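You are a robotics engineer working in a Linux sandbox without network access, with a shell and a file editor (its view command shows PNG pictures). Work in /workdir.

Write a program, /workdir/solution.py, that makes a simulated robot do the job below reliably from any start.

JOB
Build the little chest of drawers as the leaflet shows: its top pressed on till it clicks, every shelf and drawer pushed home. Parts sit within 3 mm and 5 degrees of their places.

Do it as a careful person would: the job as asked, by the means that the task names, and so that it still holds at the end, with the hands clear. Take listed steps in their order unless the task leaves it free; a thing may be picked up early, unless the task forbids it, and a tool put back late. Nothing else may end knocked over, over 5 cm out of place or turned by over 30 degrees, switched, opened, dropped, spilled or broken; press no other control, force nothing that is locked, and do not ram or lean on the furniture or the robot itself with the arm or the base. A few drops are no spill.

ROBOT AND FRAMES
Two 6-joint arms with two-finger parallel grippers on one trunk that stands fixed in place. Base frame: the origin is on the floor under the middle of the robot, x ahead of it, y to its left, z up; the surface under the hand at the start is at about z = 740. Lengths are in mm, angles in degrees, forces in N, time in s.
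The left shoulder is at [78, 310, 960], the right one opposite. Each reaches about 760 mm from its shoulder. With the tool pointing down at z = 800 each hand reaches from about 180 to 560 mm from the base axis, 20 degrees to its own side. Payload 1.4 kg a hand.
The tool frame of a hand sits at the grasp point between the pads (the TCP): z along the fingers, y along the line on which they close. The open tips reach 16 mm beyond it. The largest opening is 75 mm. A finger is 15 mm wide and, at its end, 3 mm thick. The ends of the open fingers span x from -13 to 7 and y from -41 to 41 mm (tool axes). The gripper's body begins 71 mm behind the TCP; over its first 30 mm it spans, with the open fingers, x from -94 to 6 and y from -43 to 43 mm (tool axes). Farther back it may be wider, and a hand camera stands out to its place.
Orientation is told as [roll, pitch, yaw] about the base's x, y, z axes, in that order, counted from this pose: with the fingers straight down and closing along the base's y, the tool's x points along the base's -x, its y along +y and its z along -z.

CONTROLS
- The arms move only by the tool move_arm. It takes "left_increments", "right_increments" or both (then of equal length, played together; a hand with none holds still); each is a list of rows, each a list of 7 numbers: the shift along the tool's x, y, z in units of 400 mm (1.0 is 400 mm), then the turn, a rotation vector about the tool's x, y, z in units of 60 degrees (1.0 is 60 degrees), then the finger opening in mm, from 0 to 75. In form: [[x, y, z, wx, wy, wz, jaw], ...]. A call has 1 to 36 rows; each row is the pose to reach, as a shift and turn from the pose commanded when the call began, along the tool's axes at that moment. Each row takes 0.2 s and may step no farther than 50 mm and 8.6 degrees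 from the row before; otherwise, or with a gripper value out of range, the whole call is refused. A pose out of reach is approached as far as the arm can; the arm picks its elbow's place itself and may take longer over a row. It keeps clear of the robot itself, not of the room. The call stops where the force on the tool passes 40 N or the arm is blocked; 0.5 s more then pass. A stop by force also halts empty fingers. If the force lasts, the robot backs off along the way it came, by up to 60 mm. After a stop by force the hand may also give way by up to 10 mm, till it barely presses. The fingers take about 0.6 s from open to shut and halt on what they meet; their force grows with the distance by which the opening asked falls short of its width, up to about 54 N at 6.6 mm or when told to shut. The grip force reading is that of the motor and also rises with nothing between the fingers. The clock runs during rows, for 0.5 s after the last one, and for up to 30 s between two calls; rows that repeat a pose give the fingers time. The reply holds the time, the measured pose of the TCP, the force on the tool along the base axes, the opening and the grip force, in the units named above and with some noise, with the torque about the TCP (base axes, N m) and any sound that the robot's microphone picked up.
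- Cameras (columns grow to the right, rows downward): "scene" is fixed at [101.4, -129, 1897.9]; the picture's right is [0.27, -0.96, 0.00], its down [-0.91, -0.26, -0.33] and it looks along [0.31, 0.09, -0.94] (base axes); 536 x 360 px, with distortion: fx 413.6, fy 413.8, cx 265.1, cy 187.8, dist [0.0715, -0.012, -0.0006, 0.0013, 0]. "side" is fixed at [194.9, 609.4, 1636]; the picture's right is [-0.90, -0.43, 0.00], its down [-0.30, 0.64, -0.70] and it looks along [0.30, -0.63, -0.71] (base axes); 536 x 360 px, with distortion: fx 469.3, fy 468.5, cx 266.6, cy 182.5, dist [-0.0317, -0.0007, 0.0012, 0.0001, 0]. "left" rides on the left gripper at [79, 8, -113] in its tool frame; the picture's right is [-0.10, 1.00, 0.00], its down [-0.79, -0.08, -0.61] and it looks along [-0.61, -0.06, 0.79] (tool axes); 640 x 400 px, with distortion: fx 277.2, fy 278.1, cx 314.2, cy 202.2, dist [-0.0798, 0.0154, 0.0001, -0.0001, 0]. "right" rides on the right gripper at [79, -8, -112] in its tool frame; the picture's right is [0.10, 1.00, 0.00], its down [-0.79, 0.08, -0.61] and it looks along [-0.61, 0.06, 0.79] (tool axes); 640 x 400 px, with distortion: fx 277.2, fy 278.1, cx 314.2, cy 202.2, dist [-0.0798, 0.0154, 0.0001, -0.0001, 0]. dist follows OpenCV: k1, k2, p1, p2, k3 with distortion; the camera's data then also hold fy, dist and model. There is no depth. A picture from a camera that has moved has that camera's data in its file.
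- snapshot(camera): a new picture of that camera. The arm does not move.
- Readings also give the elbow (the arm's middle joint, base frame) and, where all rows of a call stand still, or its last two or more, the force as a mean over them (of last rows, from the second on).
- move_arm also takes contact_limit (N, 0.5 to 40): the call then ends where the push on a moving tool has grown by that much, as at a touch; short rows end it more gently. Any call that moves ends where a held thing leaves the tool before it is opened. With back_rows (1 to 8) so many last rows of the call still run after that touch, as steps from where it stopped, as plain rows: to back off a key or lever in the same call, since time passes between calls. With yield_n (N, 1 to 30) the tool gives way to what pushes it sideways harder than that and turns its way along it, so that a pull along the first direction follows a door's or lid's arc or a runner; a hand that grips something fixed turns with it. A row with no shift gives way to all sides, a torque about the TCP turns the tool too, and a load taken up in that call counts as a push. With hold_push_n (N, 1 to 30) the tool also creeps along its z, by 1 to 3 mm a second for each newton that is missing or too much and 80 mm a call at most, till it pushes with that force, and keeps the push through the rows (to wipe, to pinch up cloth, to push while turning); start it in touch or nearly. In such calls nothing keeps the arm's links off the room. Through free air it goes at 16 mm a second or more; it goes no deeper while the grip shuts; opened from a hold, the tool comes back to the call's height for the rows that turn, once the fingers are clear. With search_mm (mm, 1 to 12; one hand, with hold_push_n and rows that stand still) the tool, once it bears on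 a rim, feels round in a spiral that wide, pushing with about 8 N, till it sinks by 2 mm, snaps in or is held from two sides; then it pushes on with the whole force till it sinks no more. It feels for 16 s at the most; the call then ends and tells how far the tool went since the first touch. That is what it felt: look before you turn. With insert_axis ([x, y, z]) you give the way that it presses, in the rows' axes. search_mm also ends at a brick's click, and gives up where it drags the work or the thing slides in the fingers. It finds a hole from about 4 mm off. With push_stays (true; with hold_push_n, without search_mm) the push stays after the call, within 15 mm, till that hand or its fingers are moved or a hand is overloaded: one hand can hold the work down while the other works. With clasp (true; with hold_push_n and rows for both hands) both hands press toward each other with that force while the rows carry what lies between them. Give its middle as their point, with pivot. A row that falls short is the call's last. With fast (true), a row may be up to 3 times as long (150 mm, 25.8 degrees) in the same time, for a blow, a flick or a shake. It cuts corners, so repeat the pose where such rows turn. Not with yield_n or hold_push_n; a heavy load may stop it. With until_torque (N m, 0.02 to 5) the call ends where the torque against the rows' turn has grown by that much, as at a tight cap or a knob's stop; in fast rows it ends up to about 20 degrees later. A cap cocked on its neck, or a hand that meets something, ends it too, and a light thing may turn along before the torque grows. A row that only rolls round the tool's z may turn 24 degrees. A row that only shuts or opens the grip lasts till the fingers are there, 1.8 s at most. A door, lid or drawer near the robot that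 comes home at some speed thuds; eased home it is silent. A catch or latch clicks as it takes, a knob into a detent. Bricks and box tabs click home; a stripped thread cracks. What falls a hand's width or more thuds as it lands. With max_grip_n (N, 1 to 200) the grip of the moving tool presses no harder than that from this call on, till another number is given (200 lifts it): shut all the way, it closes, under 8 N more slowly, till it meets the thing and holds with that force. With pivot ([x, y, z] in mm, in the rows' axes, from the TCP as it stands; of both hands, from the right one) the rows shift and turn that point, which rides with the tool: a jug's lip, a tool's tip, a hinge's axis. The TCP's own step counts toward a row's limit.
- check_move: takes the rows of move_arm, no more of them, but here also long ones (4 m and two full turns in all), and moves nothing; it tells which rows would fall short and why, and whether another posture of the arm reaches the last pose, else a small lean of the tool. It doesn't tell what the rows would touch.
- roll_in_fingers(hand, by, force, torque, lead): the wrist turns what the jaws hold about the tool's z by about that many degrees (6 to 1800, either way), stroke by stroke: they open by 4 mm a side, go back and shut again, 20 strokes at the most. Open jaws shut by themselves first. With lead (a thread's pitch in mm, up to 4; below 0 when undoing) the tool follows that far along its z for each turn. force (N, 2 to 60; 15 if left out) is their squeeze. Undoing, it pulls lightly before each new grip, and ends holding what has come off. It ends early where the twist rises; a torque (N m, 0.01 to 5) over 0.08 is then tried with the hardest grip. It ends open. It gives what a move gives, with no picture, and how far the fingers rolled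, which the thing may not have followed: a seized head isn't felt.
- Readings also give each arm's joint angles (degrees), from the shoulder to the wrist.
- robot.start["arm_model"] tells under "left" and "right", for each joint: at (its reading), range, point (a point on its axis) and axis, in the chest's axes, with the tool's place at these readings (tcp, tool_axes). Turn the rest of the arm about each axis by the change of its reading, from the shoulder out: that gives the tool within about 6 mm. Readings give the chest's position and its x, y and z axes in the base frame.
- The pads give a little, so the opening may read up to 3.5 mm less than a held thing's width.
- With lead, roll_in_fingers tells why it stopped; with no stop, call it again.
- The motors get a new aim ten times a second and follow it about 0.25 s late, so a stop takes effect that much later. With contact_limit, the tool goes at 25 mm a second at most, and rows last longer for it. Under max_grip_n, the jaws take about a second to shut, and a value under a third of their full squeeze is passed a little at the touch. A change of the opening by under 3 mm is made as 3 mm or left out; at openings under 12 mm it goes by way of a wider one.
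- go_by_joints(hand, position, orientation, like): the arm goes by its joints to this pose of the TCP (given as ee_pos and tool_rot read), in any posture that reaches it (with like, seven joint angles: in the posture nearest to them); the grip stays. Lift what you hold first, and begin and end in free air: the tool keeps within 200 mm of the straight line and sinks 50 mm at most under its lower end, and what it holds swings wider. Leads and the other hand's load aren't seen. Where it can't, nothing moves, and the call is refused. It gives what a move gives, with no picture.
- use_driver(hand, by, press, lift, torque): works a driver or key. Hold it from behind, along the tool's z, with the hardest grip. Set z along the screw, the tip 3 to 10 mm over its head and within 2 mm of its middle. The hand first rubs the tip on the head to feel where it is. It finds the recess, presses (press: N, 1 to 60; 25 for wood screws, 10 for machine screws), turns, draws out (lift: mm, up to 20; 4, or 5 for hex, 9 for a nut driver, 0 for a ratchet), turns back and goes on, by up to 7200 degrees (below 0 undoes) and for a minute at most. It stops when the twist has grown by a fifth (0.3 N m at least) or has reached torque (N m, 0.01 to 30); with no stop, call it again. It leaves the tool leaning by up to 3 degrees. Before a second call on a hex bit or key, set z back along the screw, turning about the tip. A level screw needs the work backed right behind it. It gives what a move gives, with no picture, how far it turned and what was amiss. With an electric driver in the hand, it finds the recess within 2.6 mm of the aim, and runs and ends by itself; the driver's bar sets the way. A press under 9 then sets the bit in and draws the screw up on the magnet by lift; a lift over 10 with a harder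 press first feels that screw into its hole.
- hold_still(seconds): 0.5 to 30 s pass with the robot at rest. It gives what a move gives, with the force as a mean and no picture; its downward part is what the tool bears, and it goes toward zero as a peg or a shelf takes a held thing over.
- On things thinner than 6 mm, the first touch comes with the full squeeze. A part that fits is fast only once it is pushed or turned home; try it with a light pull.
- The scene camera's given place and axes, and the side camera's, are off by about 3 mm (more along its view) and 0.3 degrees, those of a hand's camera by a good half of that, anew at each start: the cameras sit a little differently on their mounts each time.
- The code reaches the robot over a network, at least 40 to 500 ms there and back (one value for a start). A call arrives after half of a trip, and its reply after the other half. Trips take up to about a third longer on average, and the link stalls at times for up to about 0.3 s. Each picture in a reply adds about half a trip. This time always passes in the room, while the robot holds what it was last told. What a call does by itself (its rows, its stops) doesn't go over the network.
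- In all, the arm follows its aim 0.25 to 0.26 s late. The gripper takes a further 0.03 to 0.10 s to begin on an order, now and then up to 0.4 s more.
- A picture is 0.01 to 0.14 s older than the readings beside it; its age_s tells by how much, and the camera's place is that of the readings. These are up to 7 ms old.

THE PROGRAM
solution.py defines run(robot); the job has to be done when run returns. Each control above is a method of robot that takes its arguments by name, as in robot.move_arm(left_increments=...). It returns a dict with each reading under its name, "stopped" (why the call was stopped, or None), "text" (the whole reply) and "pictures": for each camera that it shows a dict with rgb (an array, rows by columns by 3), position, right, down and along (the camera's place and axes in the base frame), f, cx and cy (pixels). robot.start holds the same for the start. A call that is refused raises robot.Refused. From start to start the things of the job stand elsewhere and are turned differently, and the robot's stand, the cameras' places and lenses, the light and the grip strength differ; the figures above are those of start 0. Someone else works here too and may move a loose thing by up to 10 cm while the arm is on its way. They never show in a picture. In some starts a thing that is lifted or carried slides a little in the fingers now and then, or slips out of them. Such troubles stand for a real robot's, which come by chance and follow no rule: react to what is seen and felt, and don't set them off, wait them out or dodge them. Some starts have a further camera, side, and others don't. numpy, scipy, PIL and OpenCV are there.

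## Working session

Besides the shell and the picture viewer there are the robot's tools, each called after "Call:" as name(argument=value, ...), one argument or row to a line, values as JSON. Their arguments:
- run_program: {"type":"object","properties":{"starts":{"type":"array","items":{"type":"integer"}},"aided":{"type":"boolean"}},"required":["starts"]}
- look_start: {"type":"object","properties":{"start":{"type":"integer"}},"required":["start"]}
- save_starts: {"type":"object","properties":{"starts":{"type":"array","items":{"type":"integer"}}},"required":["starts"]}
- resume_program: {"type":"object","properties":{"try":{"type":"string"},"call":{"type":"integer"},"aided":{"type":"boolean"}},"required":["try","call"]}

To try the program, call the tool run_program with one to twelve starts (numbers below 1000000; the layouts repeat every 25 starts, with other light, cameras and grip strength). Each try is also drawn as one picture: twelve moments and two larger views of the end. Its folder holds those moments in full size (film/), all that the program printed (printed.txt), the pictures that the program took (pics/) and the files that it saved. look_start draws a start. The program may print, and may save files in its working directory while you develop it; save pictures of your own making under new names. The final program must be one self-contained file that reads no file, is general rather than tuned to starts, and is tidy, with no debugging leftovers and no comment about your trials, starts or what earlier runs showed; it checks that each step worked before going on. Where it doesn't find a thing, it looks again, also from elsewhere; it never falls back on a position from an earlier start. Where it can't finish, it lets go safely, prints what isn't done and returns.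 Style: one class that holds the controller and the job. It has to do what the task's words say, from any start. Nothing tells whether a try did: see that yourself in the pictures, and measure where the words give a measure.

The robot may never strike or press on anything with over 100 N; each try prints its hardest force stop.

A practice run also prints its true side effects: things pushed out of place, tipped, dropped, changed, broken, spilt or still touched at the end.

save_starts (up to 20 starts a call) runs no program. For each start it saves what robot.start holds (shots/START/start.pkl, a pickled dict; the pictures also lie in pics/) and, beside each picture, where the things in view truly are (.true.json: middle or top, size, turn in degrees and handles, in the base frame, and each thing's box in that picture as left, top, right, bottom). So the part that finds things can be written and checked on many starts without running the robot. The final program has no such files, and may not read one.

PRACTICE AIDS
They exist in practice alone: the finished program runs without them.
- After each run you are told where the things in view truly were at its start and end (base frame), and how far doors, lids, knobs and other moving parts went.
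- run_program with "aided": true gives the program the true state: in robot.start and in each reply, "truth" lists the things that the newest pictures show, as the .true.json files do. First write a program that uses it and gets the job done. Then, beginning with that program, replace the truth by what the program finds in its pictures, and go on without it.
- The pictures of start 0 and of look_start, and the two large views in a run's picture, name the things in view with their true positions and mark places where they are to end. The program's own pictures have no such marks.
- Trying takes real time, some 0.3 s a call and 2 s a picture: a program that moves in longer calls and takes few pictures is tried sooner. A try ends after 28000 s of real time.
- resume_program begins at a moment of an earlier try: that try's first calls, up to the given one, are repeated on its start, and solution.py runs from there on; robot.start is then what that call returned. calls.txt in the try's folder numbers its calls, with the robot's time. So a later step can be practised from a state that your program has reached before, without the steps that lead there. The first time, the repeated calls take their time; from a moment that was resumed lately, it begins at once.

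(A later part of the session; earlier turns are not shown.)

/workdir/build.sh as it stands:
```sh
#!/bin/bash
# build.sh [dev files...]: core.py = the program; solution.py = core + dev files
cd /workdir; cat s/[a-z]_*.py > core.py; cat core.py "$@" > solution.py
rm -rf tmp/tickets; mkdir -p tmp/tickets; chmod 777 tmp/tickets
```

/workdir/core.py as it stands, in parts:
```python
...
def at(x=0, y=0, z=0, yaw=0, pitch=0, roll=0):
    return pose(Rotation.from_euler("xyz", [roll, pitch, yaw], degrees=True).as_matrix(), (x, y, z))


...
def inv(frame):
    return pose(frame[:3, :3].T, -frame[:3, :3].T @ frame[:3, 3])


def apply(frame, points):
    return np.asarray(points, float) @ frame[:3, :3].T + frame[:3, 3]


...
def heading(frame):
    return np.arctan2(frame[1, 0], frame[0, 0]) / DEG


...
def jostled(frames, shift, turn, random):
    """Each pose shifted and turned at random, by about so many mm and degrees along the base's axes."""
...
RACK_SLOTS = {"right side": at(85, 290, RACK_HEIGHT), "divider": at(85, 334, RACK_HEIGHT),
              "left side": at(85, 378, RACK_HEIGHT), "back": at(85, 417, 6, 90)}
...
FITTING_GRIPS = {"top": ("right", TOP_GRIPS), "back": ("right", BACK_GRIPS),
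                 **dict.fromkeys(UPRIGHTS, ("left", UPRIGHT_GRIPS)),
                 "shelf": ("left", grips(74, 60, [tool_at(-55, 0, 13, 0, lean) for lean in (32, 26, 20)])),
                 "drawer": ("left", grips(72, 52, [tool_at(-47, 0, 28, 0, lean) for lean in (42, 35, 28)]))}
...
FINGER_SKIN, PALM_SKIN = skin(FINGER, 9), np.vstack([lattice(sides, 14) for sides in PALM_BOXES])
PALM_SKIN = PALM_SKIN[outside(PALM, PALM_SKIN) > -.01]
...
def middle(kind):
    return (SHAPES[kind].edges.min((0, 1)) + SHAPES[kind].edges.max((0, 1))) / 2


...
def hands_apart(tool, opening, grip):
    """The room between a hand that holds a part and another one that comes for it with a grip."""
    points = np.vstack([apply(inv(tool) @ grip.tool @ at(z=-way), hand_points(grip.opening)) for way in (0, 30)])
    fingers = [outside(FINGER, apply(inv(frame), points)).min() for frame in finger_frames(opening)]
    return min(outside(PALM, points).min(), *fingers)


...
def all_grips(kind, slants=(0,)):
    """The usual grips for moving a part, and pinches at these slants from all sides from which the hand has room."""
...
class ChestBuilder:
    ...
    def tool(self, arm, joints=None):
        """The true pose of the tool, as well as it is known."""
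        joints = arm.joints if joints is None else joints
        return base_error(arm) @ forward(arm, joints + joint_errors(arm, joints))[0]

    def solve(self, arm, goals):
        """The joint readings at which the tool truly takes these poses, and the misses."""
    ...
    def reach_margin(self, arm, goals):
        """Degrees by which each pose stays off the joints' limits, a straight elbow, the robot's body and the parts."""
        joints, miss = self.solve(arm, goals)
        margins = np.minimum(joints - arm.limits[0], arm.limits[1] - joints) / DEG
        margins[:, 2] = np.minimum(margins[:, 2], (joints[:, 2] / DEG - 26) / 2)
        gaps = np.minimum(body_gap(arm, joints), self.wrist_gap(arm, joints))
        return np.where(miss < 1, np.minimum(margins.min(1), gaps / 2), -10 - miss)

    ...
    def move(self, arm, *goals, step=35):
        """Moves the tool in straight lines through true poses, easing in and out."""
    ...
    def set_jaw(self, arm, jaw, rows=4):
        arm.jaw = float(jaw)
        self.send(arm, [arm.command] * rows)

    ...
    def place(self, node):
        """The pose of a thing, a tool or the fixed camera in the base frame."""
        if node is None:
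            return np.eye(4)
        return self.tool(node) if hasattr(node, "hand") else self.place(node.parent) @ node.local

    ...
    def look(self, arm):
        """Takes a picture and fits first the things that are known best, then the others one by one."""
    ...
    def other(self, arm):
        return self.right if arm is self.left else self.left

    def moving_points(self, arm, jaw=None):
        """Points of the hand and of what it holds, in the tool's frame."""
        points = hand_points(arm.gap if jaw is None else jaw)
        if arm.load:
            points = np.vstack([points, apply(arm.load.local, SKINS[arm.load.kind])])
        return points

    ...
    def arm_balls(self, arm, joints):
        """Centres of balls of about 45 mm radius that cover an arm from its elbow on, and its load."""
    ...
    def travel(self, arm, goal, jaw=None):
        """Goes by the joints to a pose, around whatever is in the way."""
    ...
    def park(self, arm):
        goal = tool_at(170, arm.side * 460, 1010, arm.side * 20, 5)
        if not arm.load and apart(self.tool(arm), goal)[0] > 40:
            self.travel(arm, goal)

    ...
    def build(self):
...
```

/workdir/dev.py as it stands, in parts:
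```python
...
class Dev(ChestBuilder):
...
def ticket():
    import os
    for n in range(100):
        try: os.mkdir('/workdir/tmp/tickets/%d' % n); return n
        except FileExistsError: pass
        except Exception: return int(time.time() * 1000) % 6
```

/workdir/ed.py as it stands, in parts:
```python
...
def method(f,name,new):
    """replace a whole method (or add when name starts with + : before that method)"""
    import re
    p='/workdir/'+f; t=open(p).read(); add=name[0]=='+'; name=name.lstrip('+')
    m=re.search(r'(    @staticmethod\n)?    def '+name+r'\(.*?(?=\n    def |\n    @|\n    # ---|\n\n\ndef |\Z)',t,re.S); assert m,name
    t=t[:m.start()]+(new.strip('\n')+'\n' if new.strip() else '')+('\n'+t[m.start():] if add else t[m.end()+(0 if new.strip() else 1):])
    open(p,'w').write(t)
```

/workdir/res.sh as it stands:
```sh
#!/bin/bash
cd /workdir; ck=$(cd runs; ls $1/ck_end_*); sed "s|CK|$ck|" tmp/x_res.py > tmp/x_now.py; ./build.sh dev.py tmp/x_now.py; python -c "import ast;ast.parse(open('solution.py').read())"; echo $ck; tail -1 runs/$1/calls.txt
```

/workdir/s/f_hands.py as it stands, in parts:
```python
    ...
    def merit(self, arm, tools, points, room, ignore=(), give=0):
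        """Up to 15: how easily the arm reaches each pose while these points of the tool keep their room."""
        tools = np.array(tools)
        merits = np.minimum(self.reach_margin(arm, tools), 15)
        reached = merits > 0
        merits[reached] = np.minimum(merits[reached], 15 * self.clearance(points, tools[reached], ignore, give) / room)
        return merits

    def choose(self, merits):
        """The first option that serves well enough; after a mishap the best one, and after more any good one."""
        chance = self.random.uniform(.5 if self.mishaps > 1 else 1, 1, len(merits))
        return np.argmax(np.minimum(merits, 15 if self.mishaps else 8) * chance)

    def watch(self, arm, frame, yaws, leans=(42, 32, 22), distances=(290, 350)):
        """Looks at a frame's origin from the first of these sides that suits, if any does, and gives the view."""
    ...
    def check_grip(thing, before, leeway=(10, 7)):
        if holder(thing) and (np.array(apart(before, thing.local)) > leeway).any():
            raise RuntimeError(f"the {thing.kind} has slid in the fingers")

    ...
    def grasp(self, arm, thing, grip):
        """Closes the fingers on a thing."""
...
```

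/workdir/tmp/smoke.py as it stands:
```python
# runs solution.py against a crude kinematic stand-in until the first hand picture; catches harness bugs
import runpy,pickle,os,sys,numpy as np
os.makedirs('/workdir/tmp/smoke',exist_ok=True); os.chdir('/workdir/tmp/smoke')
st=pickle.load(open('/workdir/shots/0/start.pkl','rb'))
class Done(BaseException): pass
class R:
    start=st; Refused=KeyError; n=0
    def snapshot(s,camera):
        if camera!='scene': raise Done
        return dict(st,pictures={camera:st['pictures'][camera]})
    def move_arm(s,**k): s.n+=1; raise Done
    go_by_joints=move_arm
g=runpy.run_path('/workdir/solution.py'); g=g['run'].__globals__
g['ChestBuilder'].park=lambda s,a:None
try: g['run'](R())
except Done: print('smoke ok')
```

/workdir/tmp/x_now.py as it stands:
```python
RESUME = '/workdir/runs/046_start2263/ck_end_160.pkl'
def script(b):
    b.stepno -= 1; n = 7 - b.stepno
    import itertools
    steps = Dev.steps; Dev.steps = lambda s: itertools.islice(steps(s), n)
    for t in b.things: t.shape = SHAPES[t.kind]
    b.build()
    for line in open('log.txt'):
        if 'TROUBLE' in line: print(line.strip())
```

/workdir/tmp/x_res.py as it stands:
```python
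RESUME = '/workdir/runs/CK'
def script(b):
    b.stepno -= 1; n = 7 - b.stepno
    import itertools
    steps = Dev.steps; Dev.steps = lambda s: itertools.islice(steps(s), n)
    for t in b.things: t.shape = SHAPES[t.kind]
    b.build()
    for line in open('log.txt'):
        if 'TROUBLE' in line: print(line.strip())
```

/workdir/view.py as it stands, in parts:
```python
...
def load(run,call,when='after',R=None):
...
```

Call:
resume_program(
  try="046_start2263",
  call=160,
  aided=true,
)

```text
start 2263: the program ran to its end; ended at 889 s after 156 calls; force stops 0; side effects: none; picture: runs/048_start2263/film.png
truly, at the start (base frame, mm): chest side middle [556.0, 178.0, 833.0], turned -90.0 degrees; chest divider middle [550.0, 134.0, 833.0], turned -90.0 degrees; chest side middle [556.0, 90.0, 833.0], turned -90.0 degrees; chest back panel middle [550.0, 217.0, 820.0], turned 0.0 degrees; chest shelf middle [375.0, 200.0, 761.0], turned -90.0 degrees; chest shelf middle [375.0, 114.0, 761.0], turned -90.0 degrees; chest shelf middle [375.0, 28.0, 761.0], turned -90.0 degrees; chest shelf middle [375.0, -58.0, 761.0], turned -90.0 degrees; blue screw drawer middle [323.0, -558.0, 768.0], turned -141.0 degrees; blue screw drawer middle [542.0, -360.0, 768.0], turned -90.0 degrees; yellow screw drawer middle [353.0, -193.0, 768.0], turned 49.0 degrees; yellow screw drawer middle [554.0, -606.0, 768.0], turned -21.0 degrees; red screw drawer middle [543.0, -445.0, 768.0], turned -90.0 degrees; red screw drawer middle [383.0, -445.0, 768.0], turned -90.0 degrees; chest top middle [545.0, -23.0, 771.0], turned 0.0 degrees; hinge box middle [360.0, -835.0, 748.0], turned -6.0 degrees
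truly, at the end (base frame, mm): chest side middle [578.0, -104.0, 835.0], turned -134.0 degrees; chest divider middle [528.0, -148.0, 835.0], turned -134.0 degrees; chest side middle [486.0, -199.0, 835.0], turned -134.0 degrees; chest back panel middle [572.0, -191.0, 838.0], turned -134.0 degrees; chest shelf middle [369.0, 203.0, 761.0], turned -94.0 degrees; chest shelf middle [375.0, 114.0, 761.0], turned -90.0 degrees; chest shelf middle [375.0, 28.0, 761.0], turned -90.0 degrees; chest shelf middle [375.0, -58.0, 761.0], turned -90.0 degrees; blue screw drawer middle [323.0, -558.0, 768.0], turned -141.0 degrees; blue screw drawer middle [542.0, -360.0, 768.0], turned -90.0 degrees; yellow screw drawer middle [353.0, -193.0, 768.0], turned 49.0 degrees; yellow screw drawer middle [554.0, -606.0, 768.0], turned -21.0 degrees; red screw drawer middle [542.0, -445.0, 768.0], turned -90.0 degrees; red screw drawer middle [382.0, -445.0, 768.0], turned -90.0 degrees; chest top middle [376.0, 72.0, 786.0], turned 0.0 degrees
[258] TROUBLE slide the back down the back slipped
```

```bash
cd /workdir; grep  "grip \|HAND\|jaw\|DROP\|HUNT\|STEP\|SETD\|TROUB" runs/048_start2263/log.txt | cut -c1-170 | head -50; ./res.sh 046_start2264
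```

```text
[160] STEP stand the divider
[160] grip l divid w 12 0.40 [-46.7, 4.1, 16.0] [0.8, -0.6, -0.0] at [566.7, 28.7, 765.8] 10.16 up [-0.2, 1.0, 0.1]
[166] jaw l 0 11.60 58.20
[168] HANDOVER l divid
[171] grip r divid w 12 0.40 [2.8, 0.0, 128.8] [-0.7, 0.0, -0.7] at [379.7, -3.6, 858.6] -59.53 up [-0.4, 0.4, 0.8]
[177] jaw r 0 11.60 57.70
[178] jaw l 53.20 53.40 0.00
[180] HANDOVER r divid
[184] grip l divid w 12 1 [-46.0, 0.0, 70.0] [0.8, 0.0, -0.6] at [392.9, 47.9, 881.8] -50.55 up [-0.1, 0.9, 0.4]
[190] jaw l 0 11.60 58.30
[191] jaw r 46.00 45.60 0.00
[209] jaw l 32 31.60 0.10
[212] STEP stand the left side
[212] grip l left w 12 1 [-46.0, 0.0, 70.0] [0.8, 0.0, -0.6] at [553.7, 185.1, 771.8] -0.62 up [0.0, 0.0, 1.0]
[220] jaw l 0 11.60 57.60
[244] jaw l 32 31.60 0.10
[247] STEP slide the back down
[247] grip l back w 6 1 [0.0, 52.0, 65.0] [0.0, -0.8, -0.6] at [553.0, 224.1, 754.6] 89.15 up [-0.0, 0.0, 1.0]
[254] jaw l 0 5.10 57.90
[255] HANDOVER l back
[256] DROP back [520.9, 175.1, 848.4] [0.0, 0.1, 1.0]
[257] jaw l 19.10 19.00 0.00
[258] TROUBLE slide the back down the back slipped
[268] HUNT back 4 [443.8, 288.2, 760.2] -65.55 up [-9.8, 0.8, -2.1] 7s
[268] HUNT back 4 [445.2, 287.3, 760.2] 110.88 up [9.8, 1.9, -0.9] 7s
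[268] HUNT back 4 [443.5, 288.0, 760.6] 117.46 up [9.7, -0.8, -2.3] 7s
[270] grip l back w 6 0.40 [4.1, 54.3, 119.3] [-0.6, -0.7, -0.4] at [397.8, 331.7, 746.9] 120.55 up [1.0, 0.1, 0.2]
[276] jaw l 0 7.50 58.10
[278] HANDOVER l back
[281] grip r back w 6 1 [0.0, -35.0, 122.0] [0.0, 0.9, -0.4] at [327.8, 5.0, 859.2] 0.47 up [-0.0, 0.0, 1.0]
[287] jaw r 0 5.10 58.30
[288] jaw l 47.20 46.90 0.10
[311] jaw r 22 22.10 0.00
046_start2264/ck_end_200.pkl
200 527.4 s move_arm
```

Call:
resume_program(
  try="046_start2264",
  call=200,
  aided=true,
)

```text
start 2264: the program ran to its end; ended at 622 s after 33 calls; force stops 0; side effects: none; picture: runs/049_start2264/film.png
truly, at the start (base frame, mm): chest side middle [556.0, 178.0, 833.0], turned -90.0 degrees; chest divider middle [550.0, 134.0, 833.0], turned -90.0 degrees; chest side middle [556.0, 90.0, 833.0], turned -90.0 degrees; chest back panel middle [550.0, 217.0, 820.0], turned 0.0 degrees; chest shelf middle [375.0, 200.0, 761.0], turned -90.0 degrees; chest shelf middle [375.0, 114.0, 761.0], turned -90.0 degrees; chest shelf middle [375.0, 28.0, 761.0], turned -90.0 degrees; chest shelf middle [375.0, -58.0, 761.0], turned -90.0 degrees; blue screw drawer middle [389.0, -576.0, 768.0], turned -69.0 degrees; blue screw drawer middle [355.0, -179.0, 768.0], turned -6.0 degrees; yellow screw drawer middle [364.0, -337.0, 768.0], turned 170.0 degrees; yellow screw drawer middle [542.0, -560.0, 768.0], turned -36.0 degrees; red screw drawer middle [556.0, -363.0, 768.0], turned 61.0 degrees; red screw drawer middle [383.0, -445.0, 768.0], turned -90.0 degrees; chest top middle [545.0, -23.0, 771.0], turned 0.0 degrees; chest parts board middle [465.0, -200.0, 755.0], turned -90.0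 degrees
truly, at the end (base frame, mm): chest side middle [537.0, 85.0, 777.0], turned -77.0 degrees; chest divider middle [525.0, -120.0, 835.0], turned -129.0 degrees; chest side middle [488.0, -175.0, 835.0], turned -129.0 degrees; chest back panel middle [550.0, 217.0, 820.0], turned 0.0 degrees; chest shelf middle [375.0, 200.0, 761.0], turned -90.0 degrees; chest shelf middle [375.0, 114.0, 761.0], turned -90.0 degrees; chest shelf middle [375.0, 28.0, 761.0], turned -90.0 degrees; chest shelf middle [375.0, -58.0, 761.0], turned -90.0 degrees; blue screw drawer middle [389.0, -576.0, 768.0], turned -69.0 degrees; blue screw drawer middle [355.0, -179.0, 768.0], turned -6.0 degrees; yellow screw drawer middle [364.0, -337.0, 768.0], turned 171.0 degrees; yellow screw drawer middle [542.0, -560.0, 768.0], turned -36.0 degrees; red screw drawer middle [556.0, -363.0, 768.0], turned 61.0 degrees; red screw drawer middle [383.0, -445.0, 768.0], turned -90.0 degrees; chest top middle [376.0, 72.0, 786.0], turned 0.0 degrees
Not done: stand the left side, and all that follows.
[223] TROUBLE stand the left side the left side cannot be passed on
[223] TROUBLE stand the left side the left side cannot be passed on
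[223] TROUBLE stand the left side the left side cannot be passed on
[223] TROUBLE stand the left side the left side cannot be passed on
[223] TROUBLE stand the left side the left side cannot be passed on
[223] TROUBLE stand the left side the left side cannot be passed on
[223] TROUBLE stand the left side the left side cannot be passed on
[223] TROUBLE stand the left side the left side cannot be passed on
```

```bash
cd /workdir; grep -v "route\|settle" runs/049_start2264/log.txt | cut -c1-190 | head -40
```

```text
[200] STEP stand the left side
[200] grip l left w 12 0.40 [-45.3, 4.1, 13.7] [0.4, -0.6, 0.7] at [582.3, 32.0, 765.5] 11.24 up [-0.2, 1.0, 0.1]
[203] look l  cam moved 1.4 0.33 board:32/60 plint:36/73 top:67/70 right:19/71 divid:60/67 left:77/73 shelf0:2/80 b1:2/91 y1:1/79 r0:2/48 lost: 0.1s
[205] look l  cam moved 0.9 0.28 board:35/67 plint:21/86 top:53/73 right:10/77 divid:59/74 left:85/74 r0:3/61 lost: 0.1s
[208] jaw l 0 11.60 55.30
[210] HANDOVER l left
[214] look r  cam moved 1.7 0.48 board:20/68 top:51/66 divid:19/47 left:191/64 back:42/64 shelf3:12/82 lost: 0.1s
[214] grip r left w 12 0.40 [46.8, 0.0, 13.2] [-0.7, 0.0, 0.7] at [306.2, 23.7, 937.7] -122.44 up [0.3, -0.6, -0.8]
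[216] look r  cam moved 1.4 0.31 board:38/50 plint:17/71 top:112/65 divid:35/54 left:88/59 back:7/68 shelf0:17/70 shelf1:12/41 shelf2:1/68 shelf3:16/53 lost: 0.1s
[218] look r  cam moved 0.8 0.11 board:38/52 plint:17/74 top:110/65 divid:29/59 left:147/50 back:10/63 shelf0:18/74 shelf1:13/36 shelf2:2/83 shelf3:12/50 lost: 0.1s
[220] jaw r 0 11.60 55.00
[221] jaw l 53.20 52.80 0.20
[223] look l  cam moved 0.6 0.24 board:61/63 plint:25/76 top:97/80 right:93/73 divid:66/74 left:79/68 shelf0:36/68 b0:1/92 b1:19/92 y0:28/73 y1:17/86 r0:14/66 r1:15/69 lost: 0.1s
[223] handed 3s
[223] HANDOVER r left
[223] TROUBLE stand the left side the left side cannot be passed on
[223] HANDOVER r left
[223] TROUBLE stand the left side the left side cannot be passed on
[223] HANDOVER r left
[223] TROUBLE stand the left side the left side cannot be passed on
[223] HANDOVER r left
[223] TROUBLE stand the left side the left side cannot be passed on
[223] HANDOVER r left
[223] TROUBLE stand the left side the left side cannot be passed on
[223] HANDOVER r left
[223] TROUBLE stand the left side the left side cannot be passed on
[223] HANDOVER r left
[223] TROUBLE stand the left side the left side cannot be passed on
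[223] HANDOVER r left
[223] TROUBLE stand the left side the left side cannot be passed on
[223] CHECKPOINT s6 real 1883 wait 34 cpu 9
[224] SETDOWN r left [80.0, 200.0, 143.4] -179.89 [-0.0, -0.0, -1.0]
[226] look r  cam moved 1.0 0.10 board:38/56 plint:24/74 right:20/64 divid:110/48 left:123/47 back:37/54 lost: 0.2s
[230] jaw r 36.00 35.60 0.20
[231] TEXT ['heard: thud']
[232] look r  cam moved 0.5 0.11 board:62/36 plint:49/75 right:137/59 divid:118/52 left:150/21 back:72/47 lost: 0.4s
[233] CHECKPOINT end real 1898 wait 47 cpu 11
[233] left base [-15.1, 9.6, 2.2] [-0.1, -1.1] off [-0.4, 0.6, -0.1, -4.1, -0.5, 2.1] lash [-1.7, -0.2, -0.3, -0.1, -0.6, -0.5] mount [0.9, 2.6, -0.5] bias [-0.0, 0.1, -0.1, -0.0, 0.0, 0.1]
[233] right base [15.2, 4.1, -2.2] [0.0, -1.0] off [0.3, 0.8, -0.3, 2.6, -0.5, 0.8] lash [-1.6, -0.1, -0.2, 0.0, -0.6, -0.4] mount [0.2, -0.8, 0.5] bias [0.0, -0.2, 0.3, -0.3, -0.0, 0.0]
[233] board True [467.3, -191.2, 749.0] 0.11 knob 0.00
```

```bash
cd /workdir; cat > tmp/e66.py <<'EOF'
from ed import *
method('s/f_hands.py','hand_over','''    def spare_grips(self, giver):
        """Some grips beside a hand that holds a thing; for a panel rather such as leave room for the fitting one."""
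        thing, held = giver.load, inv(giver.load.local)
        fitting, is_panel = FITTING_GRIPS[thing.kind][1][0], thing.kind in RACK_SLOTS
        spare = [grip for grip in all_grips(thing.kind) if hands_apart(held, giver.opening, grip) > 4]
        worths = [grip.worth + is_panel * (hands_apart(grip.tool, grip.opening, fitting) > 3)
                  + .3 * self.random.random() for grip in spare]
        return [spare[number] for number in np.argsort(worths)[::-1][:8]]

    def meeting(self, giver, choices):
        """A pose of the held thing at which the other hand gets at it by one of these grips, and that grip."""
        taker, held = self.other(giver), inv(giver.load.local)
        frames = jostled(np.array([at(330, 0, 890)] * 1500), 25, 150, self.random) @ at(*-middle(giver.load.kind))
        frames[0] = at(330, 0, 870)
        giving = self.merit(giver, frames @ held, self.moving_points(giver), 40)
        frames, giving = frames[giving > 3], giving[giving > 3]
        if not len(frames):
            return None
        theirs, merits = self.arm_balls(giver, self.solve(giver, frames @ held)[0])[:, None, :6], []
        for grip in choices:
            ours = self.arm_balls(taker, self.solve(taker, frames @ grip.tool)[0])[:, :6, None]
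            taking = [self.merit(taker, frames @ grip.tool @ at(z=-way), PALM_SKIN[::4], 40) for way in (0, 60)]
            merits.append(np.min([giving, *taking, (np.linalg.norm(ours - theirs, axis=-1).min((1, 2)) - 90) / 3,
                                  self.reach_margin(giver, frames @ held @ at(z=-70)) + 3], 0))
        number, best = np.divmod(self.choose(np.ravel(merits)), len(frames))
        return (frames[best], choices[number]) if merits[number][best] >= 1 else None

    def hand_over(self, giver):
        """Passes the held thing to the other hand, by the grip for fitting it if that may be."""
        thing, taker, held = giver.load, self.other(giver), inv(giver.load.local)
        hand, fitting = FITTING_GRIPS[thing.kind]
        direct = [grip for grip in fitting * (taker.hand == hand) if hands_apart(held, giver.opening, grip) > 2]
        plan = direct and self.meeting(giver, direct)
        if not plan:
            spare = self.spare_grips(giver)
            plan = spare and self.meeting(giver, spare)
        if not plan:
            raise RuntimeError(f"the {thing.kind} cannot be passed on")
        frame, grip = plan
        self.park(taker)
        self.travel(giver, frame @ held)
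        before = thing.local
        self.watch(taker, at(*apply(self.place(thing), middle(thing.kind)), heading(self.tool(giver))),
                   (90, -90, 70, -70, 110, -110, 50, -50, 130, -130), (50, 35, 15))
        self.check_grip(thing, before)
        self.grasp(taker, thing, grip)
        giver.load = None
        self.set_jaw(giver, min(giver.opening + 10, 75))
        self.move(giver, self.tool(giver) @ at(z=-70))
        self.look(giver)
''')
EOF
PYTHONPATH=$PYTHONPATH:. python tmp/e66.py; awk 'length>120{print FILENAME": "FNR}' s/*.py; ./res.sh 046_start2264; ls tmp/*.py | tr '\n' ' '
```

```text
046_start2264/ck_end_200.pkl
200 527.4 s move_arm
```

Call:
resume_program(
  try="046_start2264",
  call=200,
  aided=true,
)

```text
start 2264: the program ran to its end; ended at 890 s after 140 calls; force stops 0; side effects: none; picture: runs/050_start2264/film.png
truly, at the start (base frame, mm): chest side middle [556.0, 178.0, 833.0], turned -90.0 degrees; chest divider middle [550.0, 134.0, 833.0], turned -90.0 degrees; chest side middle [556.0, 90.0, 833.0], turned -90.0 degrees; chest back panel middle [550.0, 217.0, 820.0], turned 0.0 degrees; chest shelf middle [375.0, 200.0, 761.0], turned -90.0 degrees; chest shelf middle [375.0, 114.0, 761.0], turned -90.0 degrees; chest shelf middle [375.0, 28.0, 761.0], turned -90.0 degrees; chest shelf middle [375.0, -58.0, 761.0], turned -90.0 degrees; blue screw drawer middle [389.0, -576.0, 768.0], turned -69.0 degrees; blue screw drawer middle [355.0, -179.0, 768.0], turned -6.0 degrees; yellow screw drawer middle [364.0, -337.0, 768.0], turned 170.0 degrees; yellow screw drawer middle [542.0, -560.0, 768.0], turned -36.0 degrees; red screw drawer middle [556.0, -363.0, 768.0], turned 61.0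 degrees; red screw drawer middle [383.0, -445.0, 768.0], turned -90.0 degrees; chest top middle [545.0, -23.0, 771.0], turned 0.0 degrees; chest parts board middle [465.0, -200.0, 755.0], turned -90.0 degrees
truly, at the end (base frame, mm): chest side middle [572.0, -73.0, 835.0], turned -129.0 degrees; chest divider middle [525.0, -120.0, 835.0], turned -130.0 degrees; chest side middle [488.0, -174.0, 835.0], turned -129.0 degrees; chest back panel middle [573.0, -159.0, 838.0], turned -129.0 degrees; chest shelf middle [375.0, 200.0, 761.0], turned -90.0 degrees; chest shelf middle [375.0, 114.0, 761.0], turned -90.0 degrees; chest shelf middle [375.0, 28.0, 761.0], turned -90.0 degrees; chest shelf middle [375.0, -58.0, 761.0], turned -90.0 degrees; blue screw drawer middle [389.0, -576.0, 768.0], turned -69.0 degrees; blue screw drawer middle [355.0, -179.0, 768.0], turned -6.0 degrees; yellow screw drawer middle [364.0, -337.0, 768.0], turned 171.0 degrees; yellow screw drawer middle [542.0, -560.0, 768.0], turned -36.0 degrees; red screw drawer middle [556.0, -363.0, 768.0], turned 61.0 degrees; red screw drawer middle [383.0, -445.0, 768.0], turned -90.0 degrees; chest top middle [376.0, 72.0, 786.0], turned 0.0 degrees
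[262] TROUBLE stand the left side the right arm was stopped
```

```bash
cd /workdir; grep  "grip \|HAND\|jaw\|DROP\|HUNT\|STEP\|SETD\|TROUB\|STOP\|TEXT" runs/050_start2264/log.txt | cut -c1-220 | head -40; rm -rf s_045; cp -r s s_050; cat tmp/x_drops.py
```

```text
[200] STEP stand the left side
[200] grip l left w 12 0.40 [-45.3, 4.1, 13.7] [0.4, -0.6, 0.7] at [582.3, 32.0, 765.5] 11.24 up [-0.2, 1.0, 0.1]
[208] jaw l 0 11.60 54.90
[210] HANDOVER l left
[214] grip r left w 12 0.40 [46.8, 0.0, 13.2] [-0.7, 0.0, 0.7] at [307.9, 31.5, 940.3] -124.89 up [0.4, -0.6, -0.7]
[221] jaw r 0 11.60 55.10
[222] jaw l 53.20 52.80 0.00
[224] HANDOVER r left
[228] grip l left w 12 0.40 [-3.9, 0.0, -1.0] [1.0, 0.0, 0.3] at [283.9, 35.8, 933.5] -100.15 up [-0.1, -0.9, -0.5]
[234] jaw l 0 11.60 55.00
[235] jaw r 46.00 45.60 0.10
[237] HANDOVER l left
[241] grip r left w 12 0.40 [45.0, -0.0, 117.9] [-0.3, 0.0, -1.0] at [361.4, 26.0, 843.4] -58.20 up [-0.6, 0.4, 0.7]
[248] jaw r 0 11.60 55.00
[249] jaw l 46.00 45.60 0.10
[251] HANDOVER r left
[253] grip l left w 12 1 [-46.0, 0.0, 70.0] [0.8, 0.0, -0.6] at [386.6, -17.2, 853.4] -99.61 up [0.4, 0.6, 0.7]
[260] jaw l 0 11.60 54.90
[261] jaw r 46.00 45.60 0.10
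[262] TEXT ['right hand out of reach, approached as far as the arm can: row 2 (row 2: the arm would meet the other arm; short by 28.0 mm and 0.0 degrees)']
[262] TROUBLE stand the left side the right arm was stopped
[287] jaw l 32 31.60 0.10
[290] STEP slide the back down
[290] grip l back w 6 1 [0.0, 52.0, 65.0] [0.0, -0.8, -0.6] at [551.2, 226.5, 755.1] 89.95 up [0.0, 0.0, 1.0]
[297] jaw l 0 5.20 55.40
[298] HANDOVER l back
[301] grip r back w 6 1 [0.0, -35.0, 122.0] [0.0, 0.9, -0.4] at [337.7, 0.6, 874.3] 0.33 up [0.0, -0.0, 1.0]
[307] jaw r 0 5.20 55.10
[308] jaw l 40 40.00 0.00
[335] jaw r 22 22.00 0.00
def script(b):
    rng = np.random.default_rng(int(time.time()) + 1000 * ticket())
    class Chance:
        def __contains__(s, name): return rng.random() < {'back': 0, 'right': .1, 'divid': .1, 'left': .1, 'top': .25}.get(name, .2)
        def remove(s, name): pass
    Dev.drops = Chance(); b.wide = 14
    b.random = rng
    b.build()
```

```bash
cd /workdir; cat > tmp/x_drops.py <<'EOF'
def script(b):
    rng = np.random.default_rng(int(time.time()) + 1000 * ticket())
    class Chance:
        def __contains__(s, name): return rng.random() < {'back': .15, 'right': .1, 'divid': .1, 'left': .1, 'top': .2}.get(name, .13)
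        def remove(s, name): pass
    Dev.drops = Chance(); b.wide = 16
    b.random = rng
    b.build()
EOF
./build.sh dev.py tmp/x_drops.py; python tmp/smoke.py; rm -rf tmp/tickets/*
```

```text
smoke ok
```

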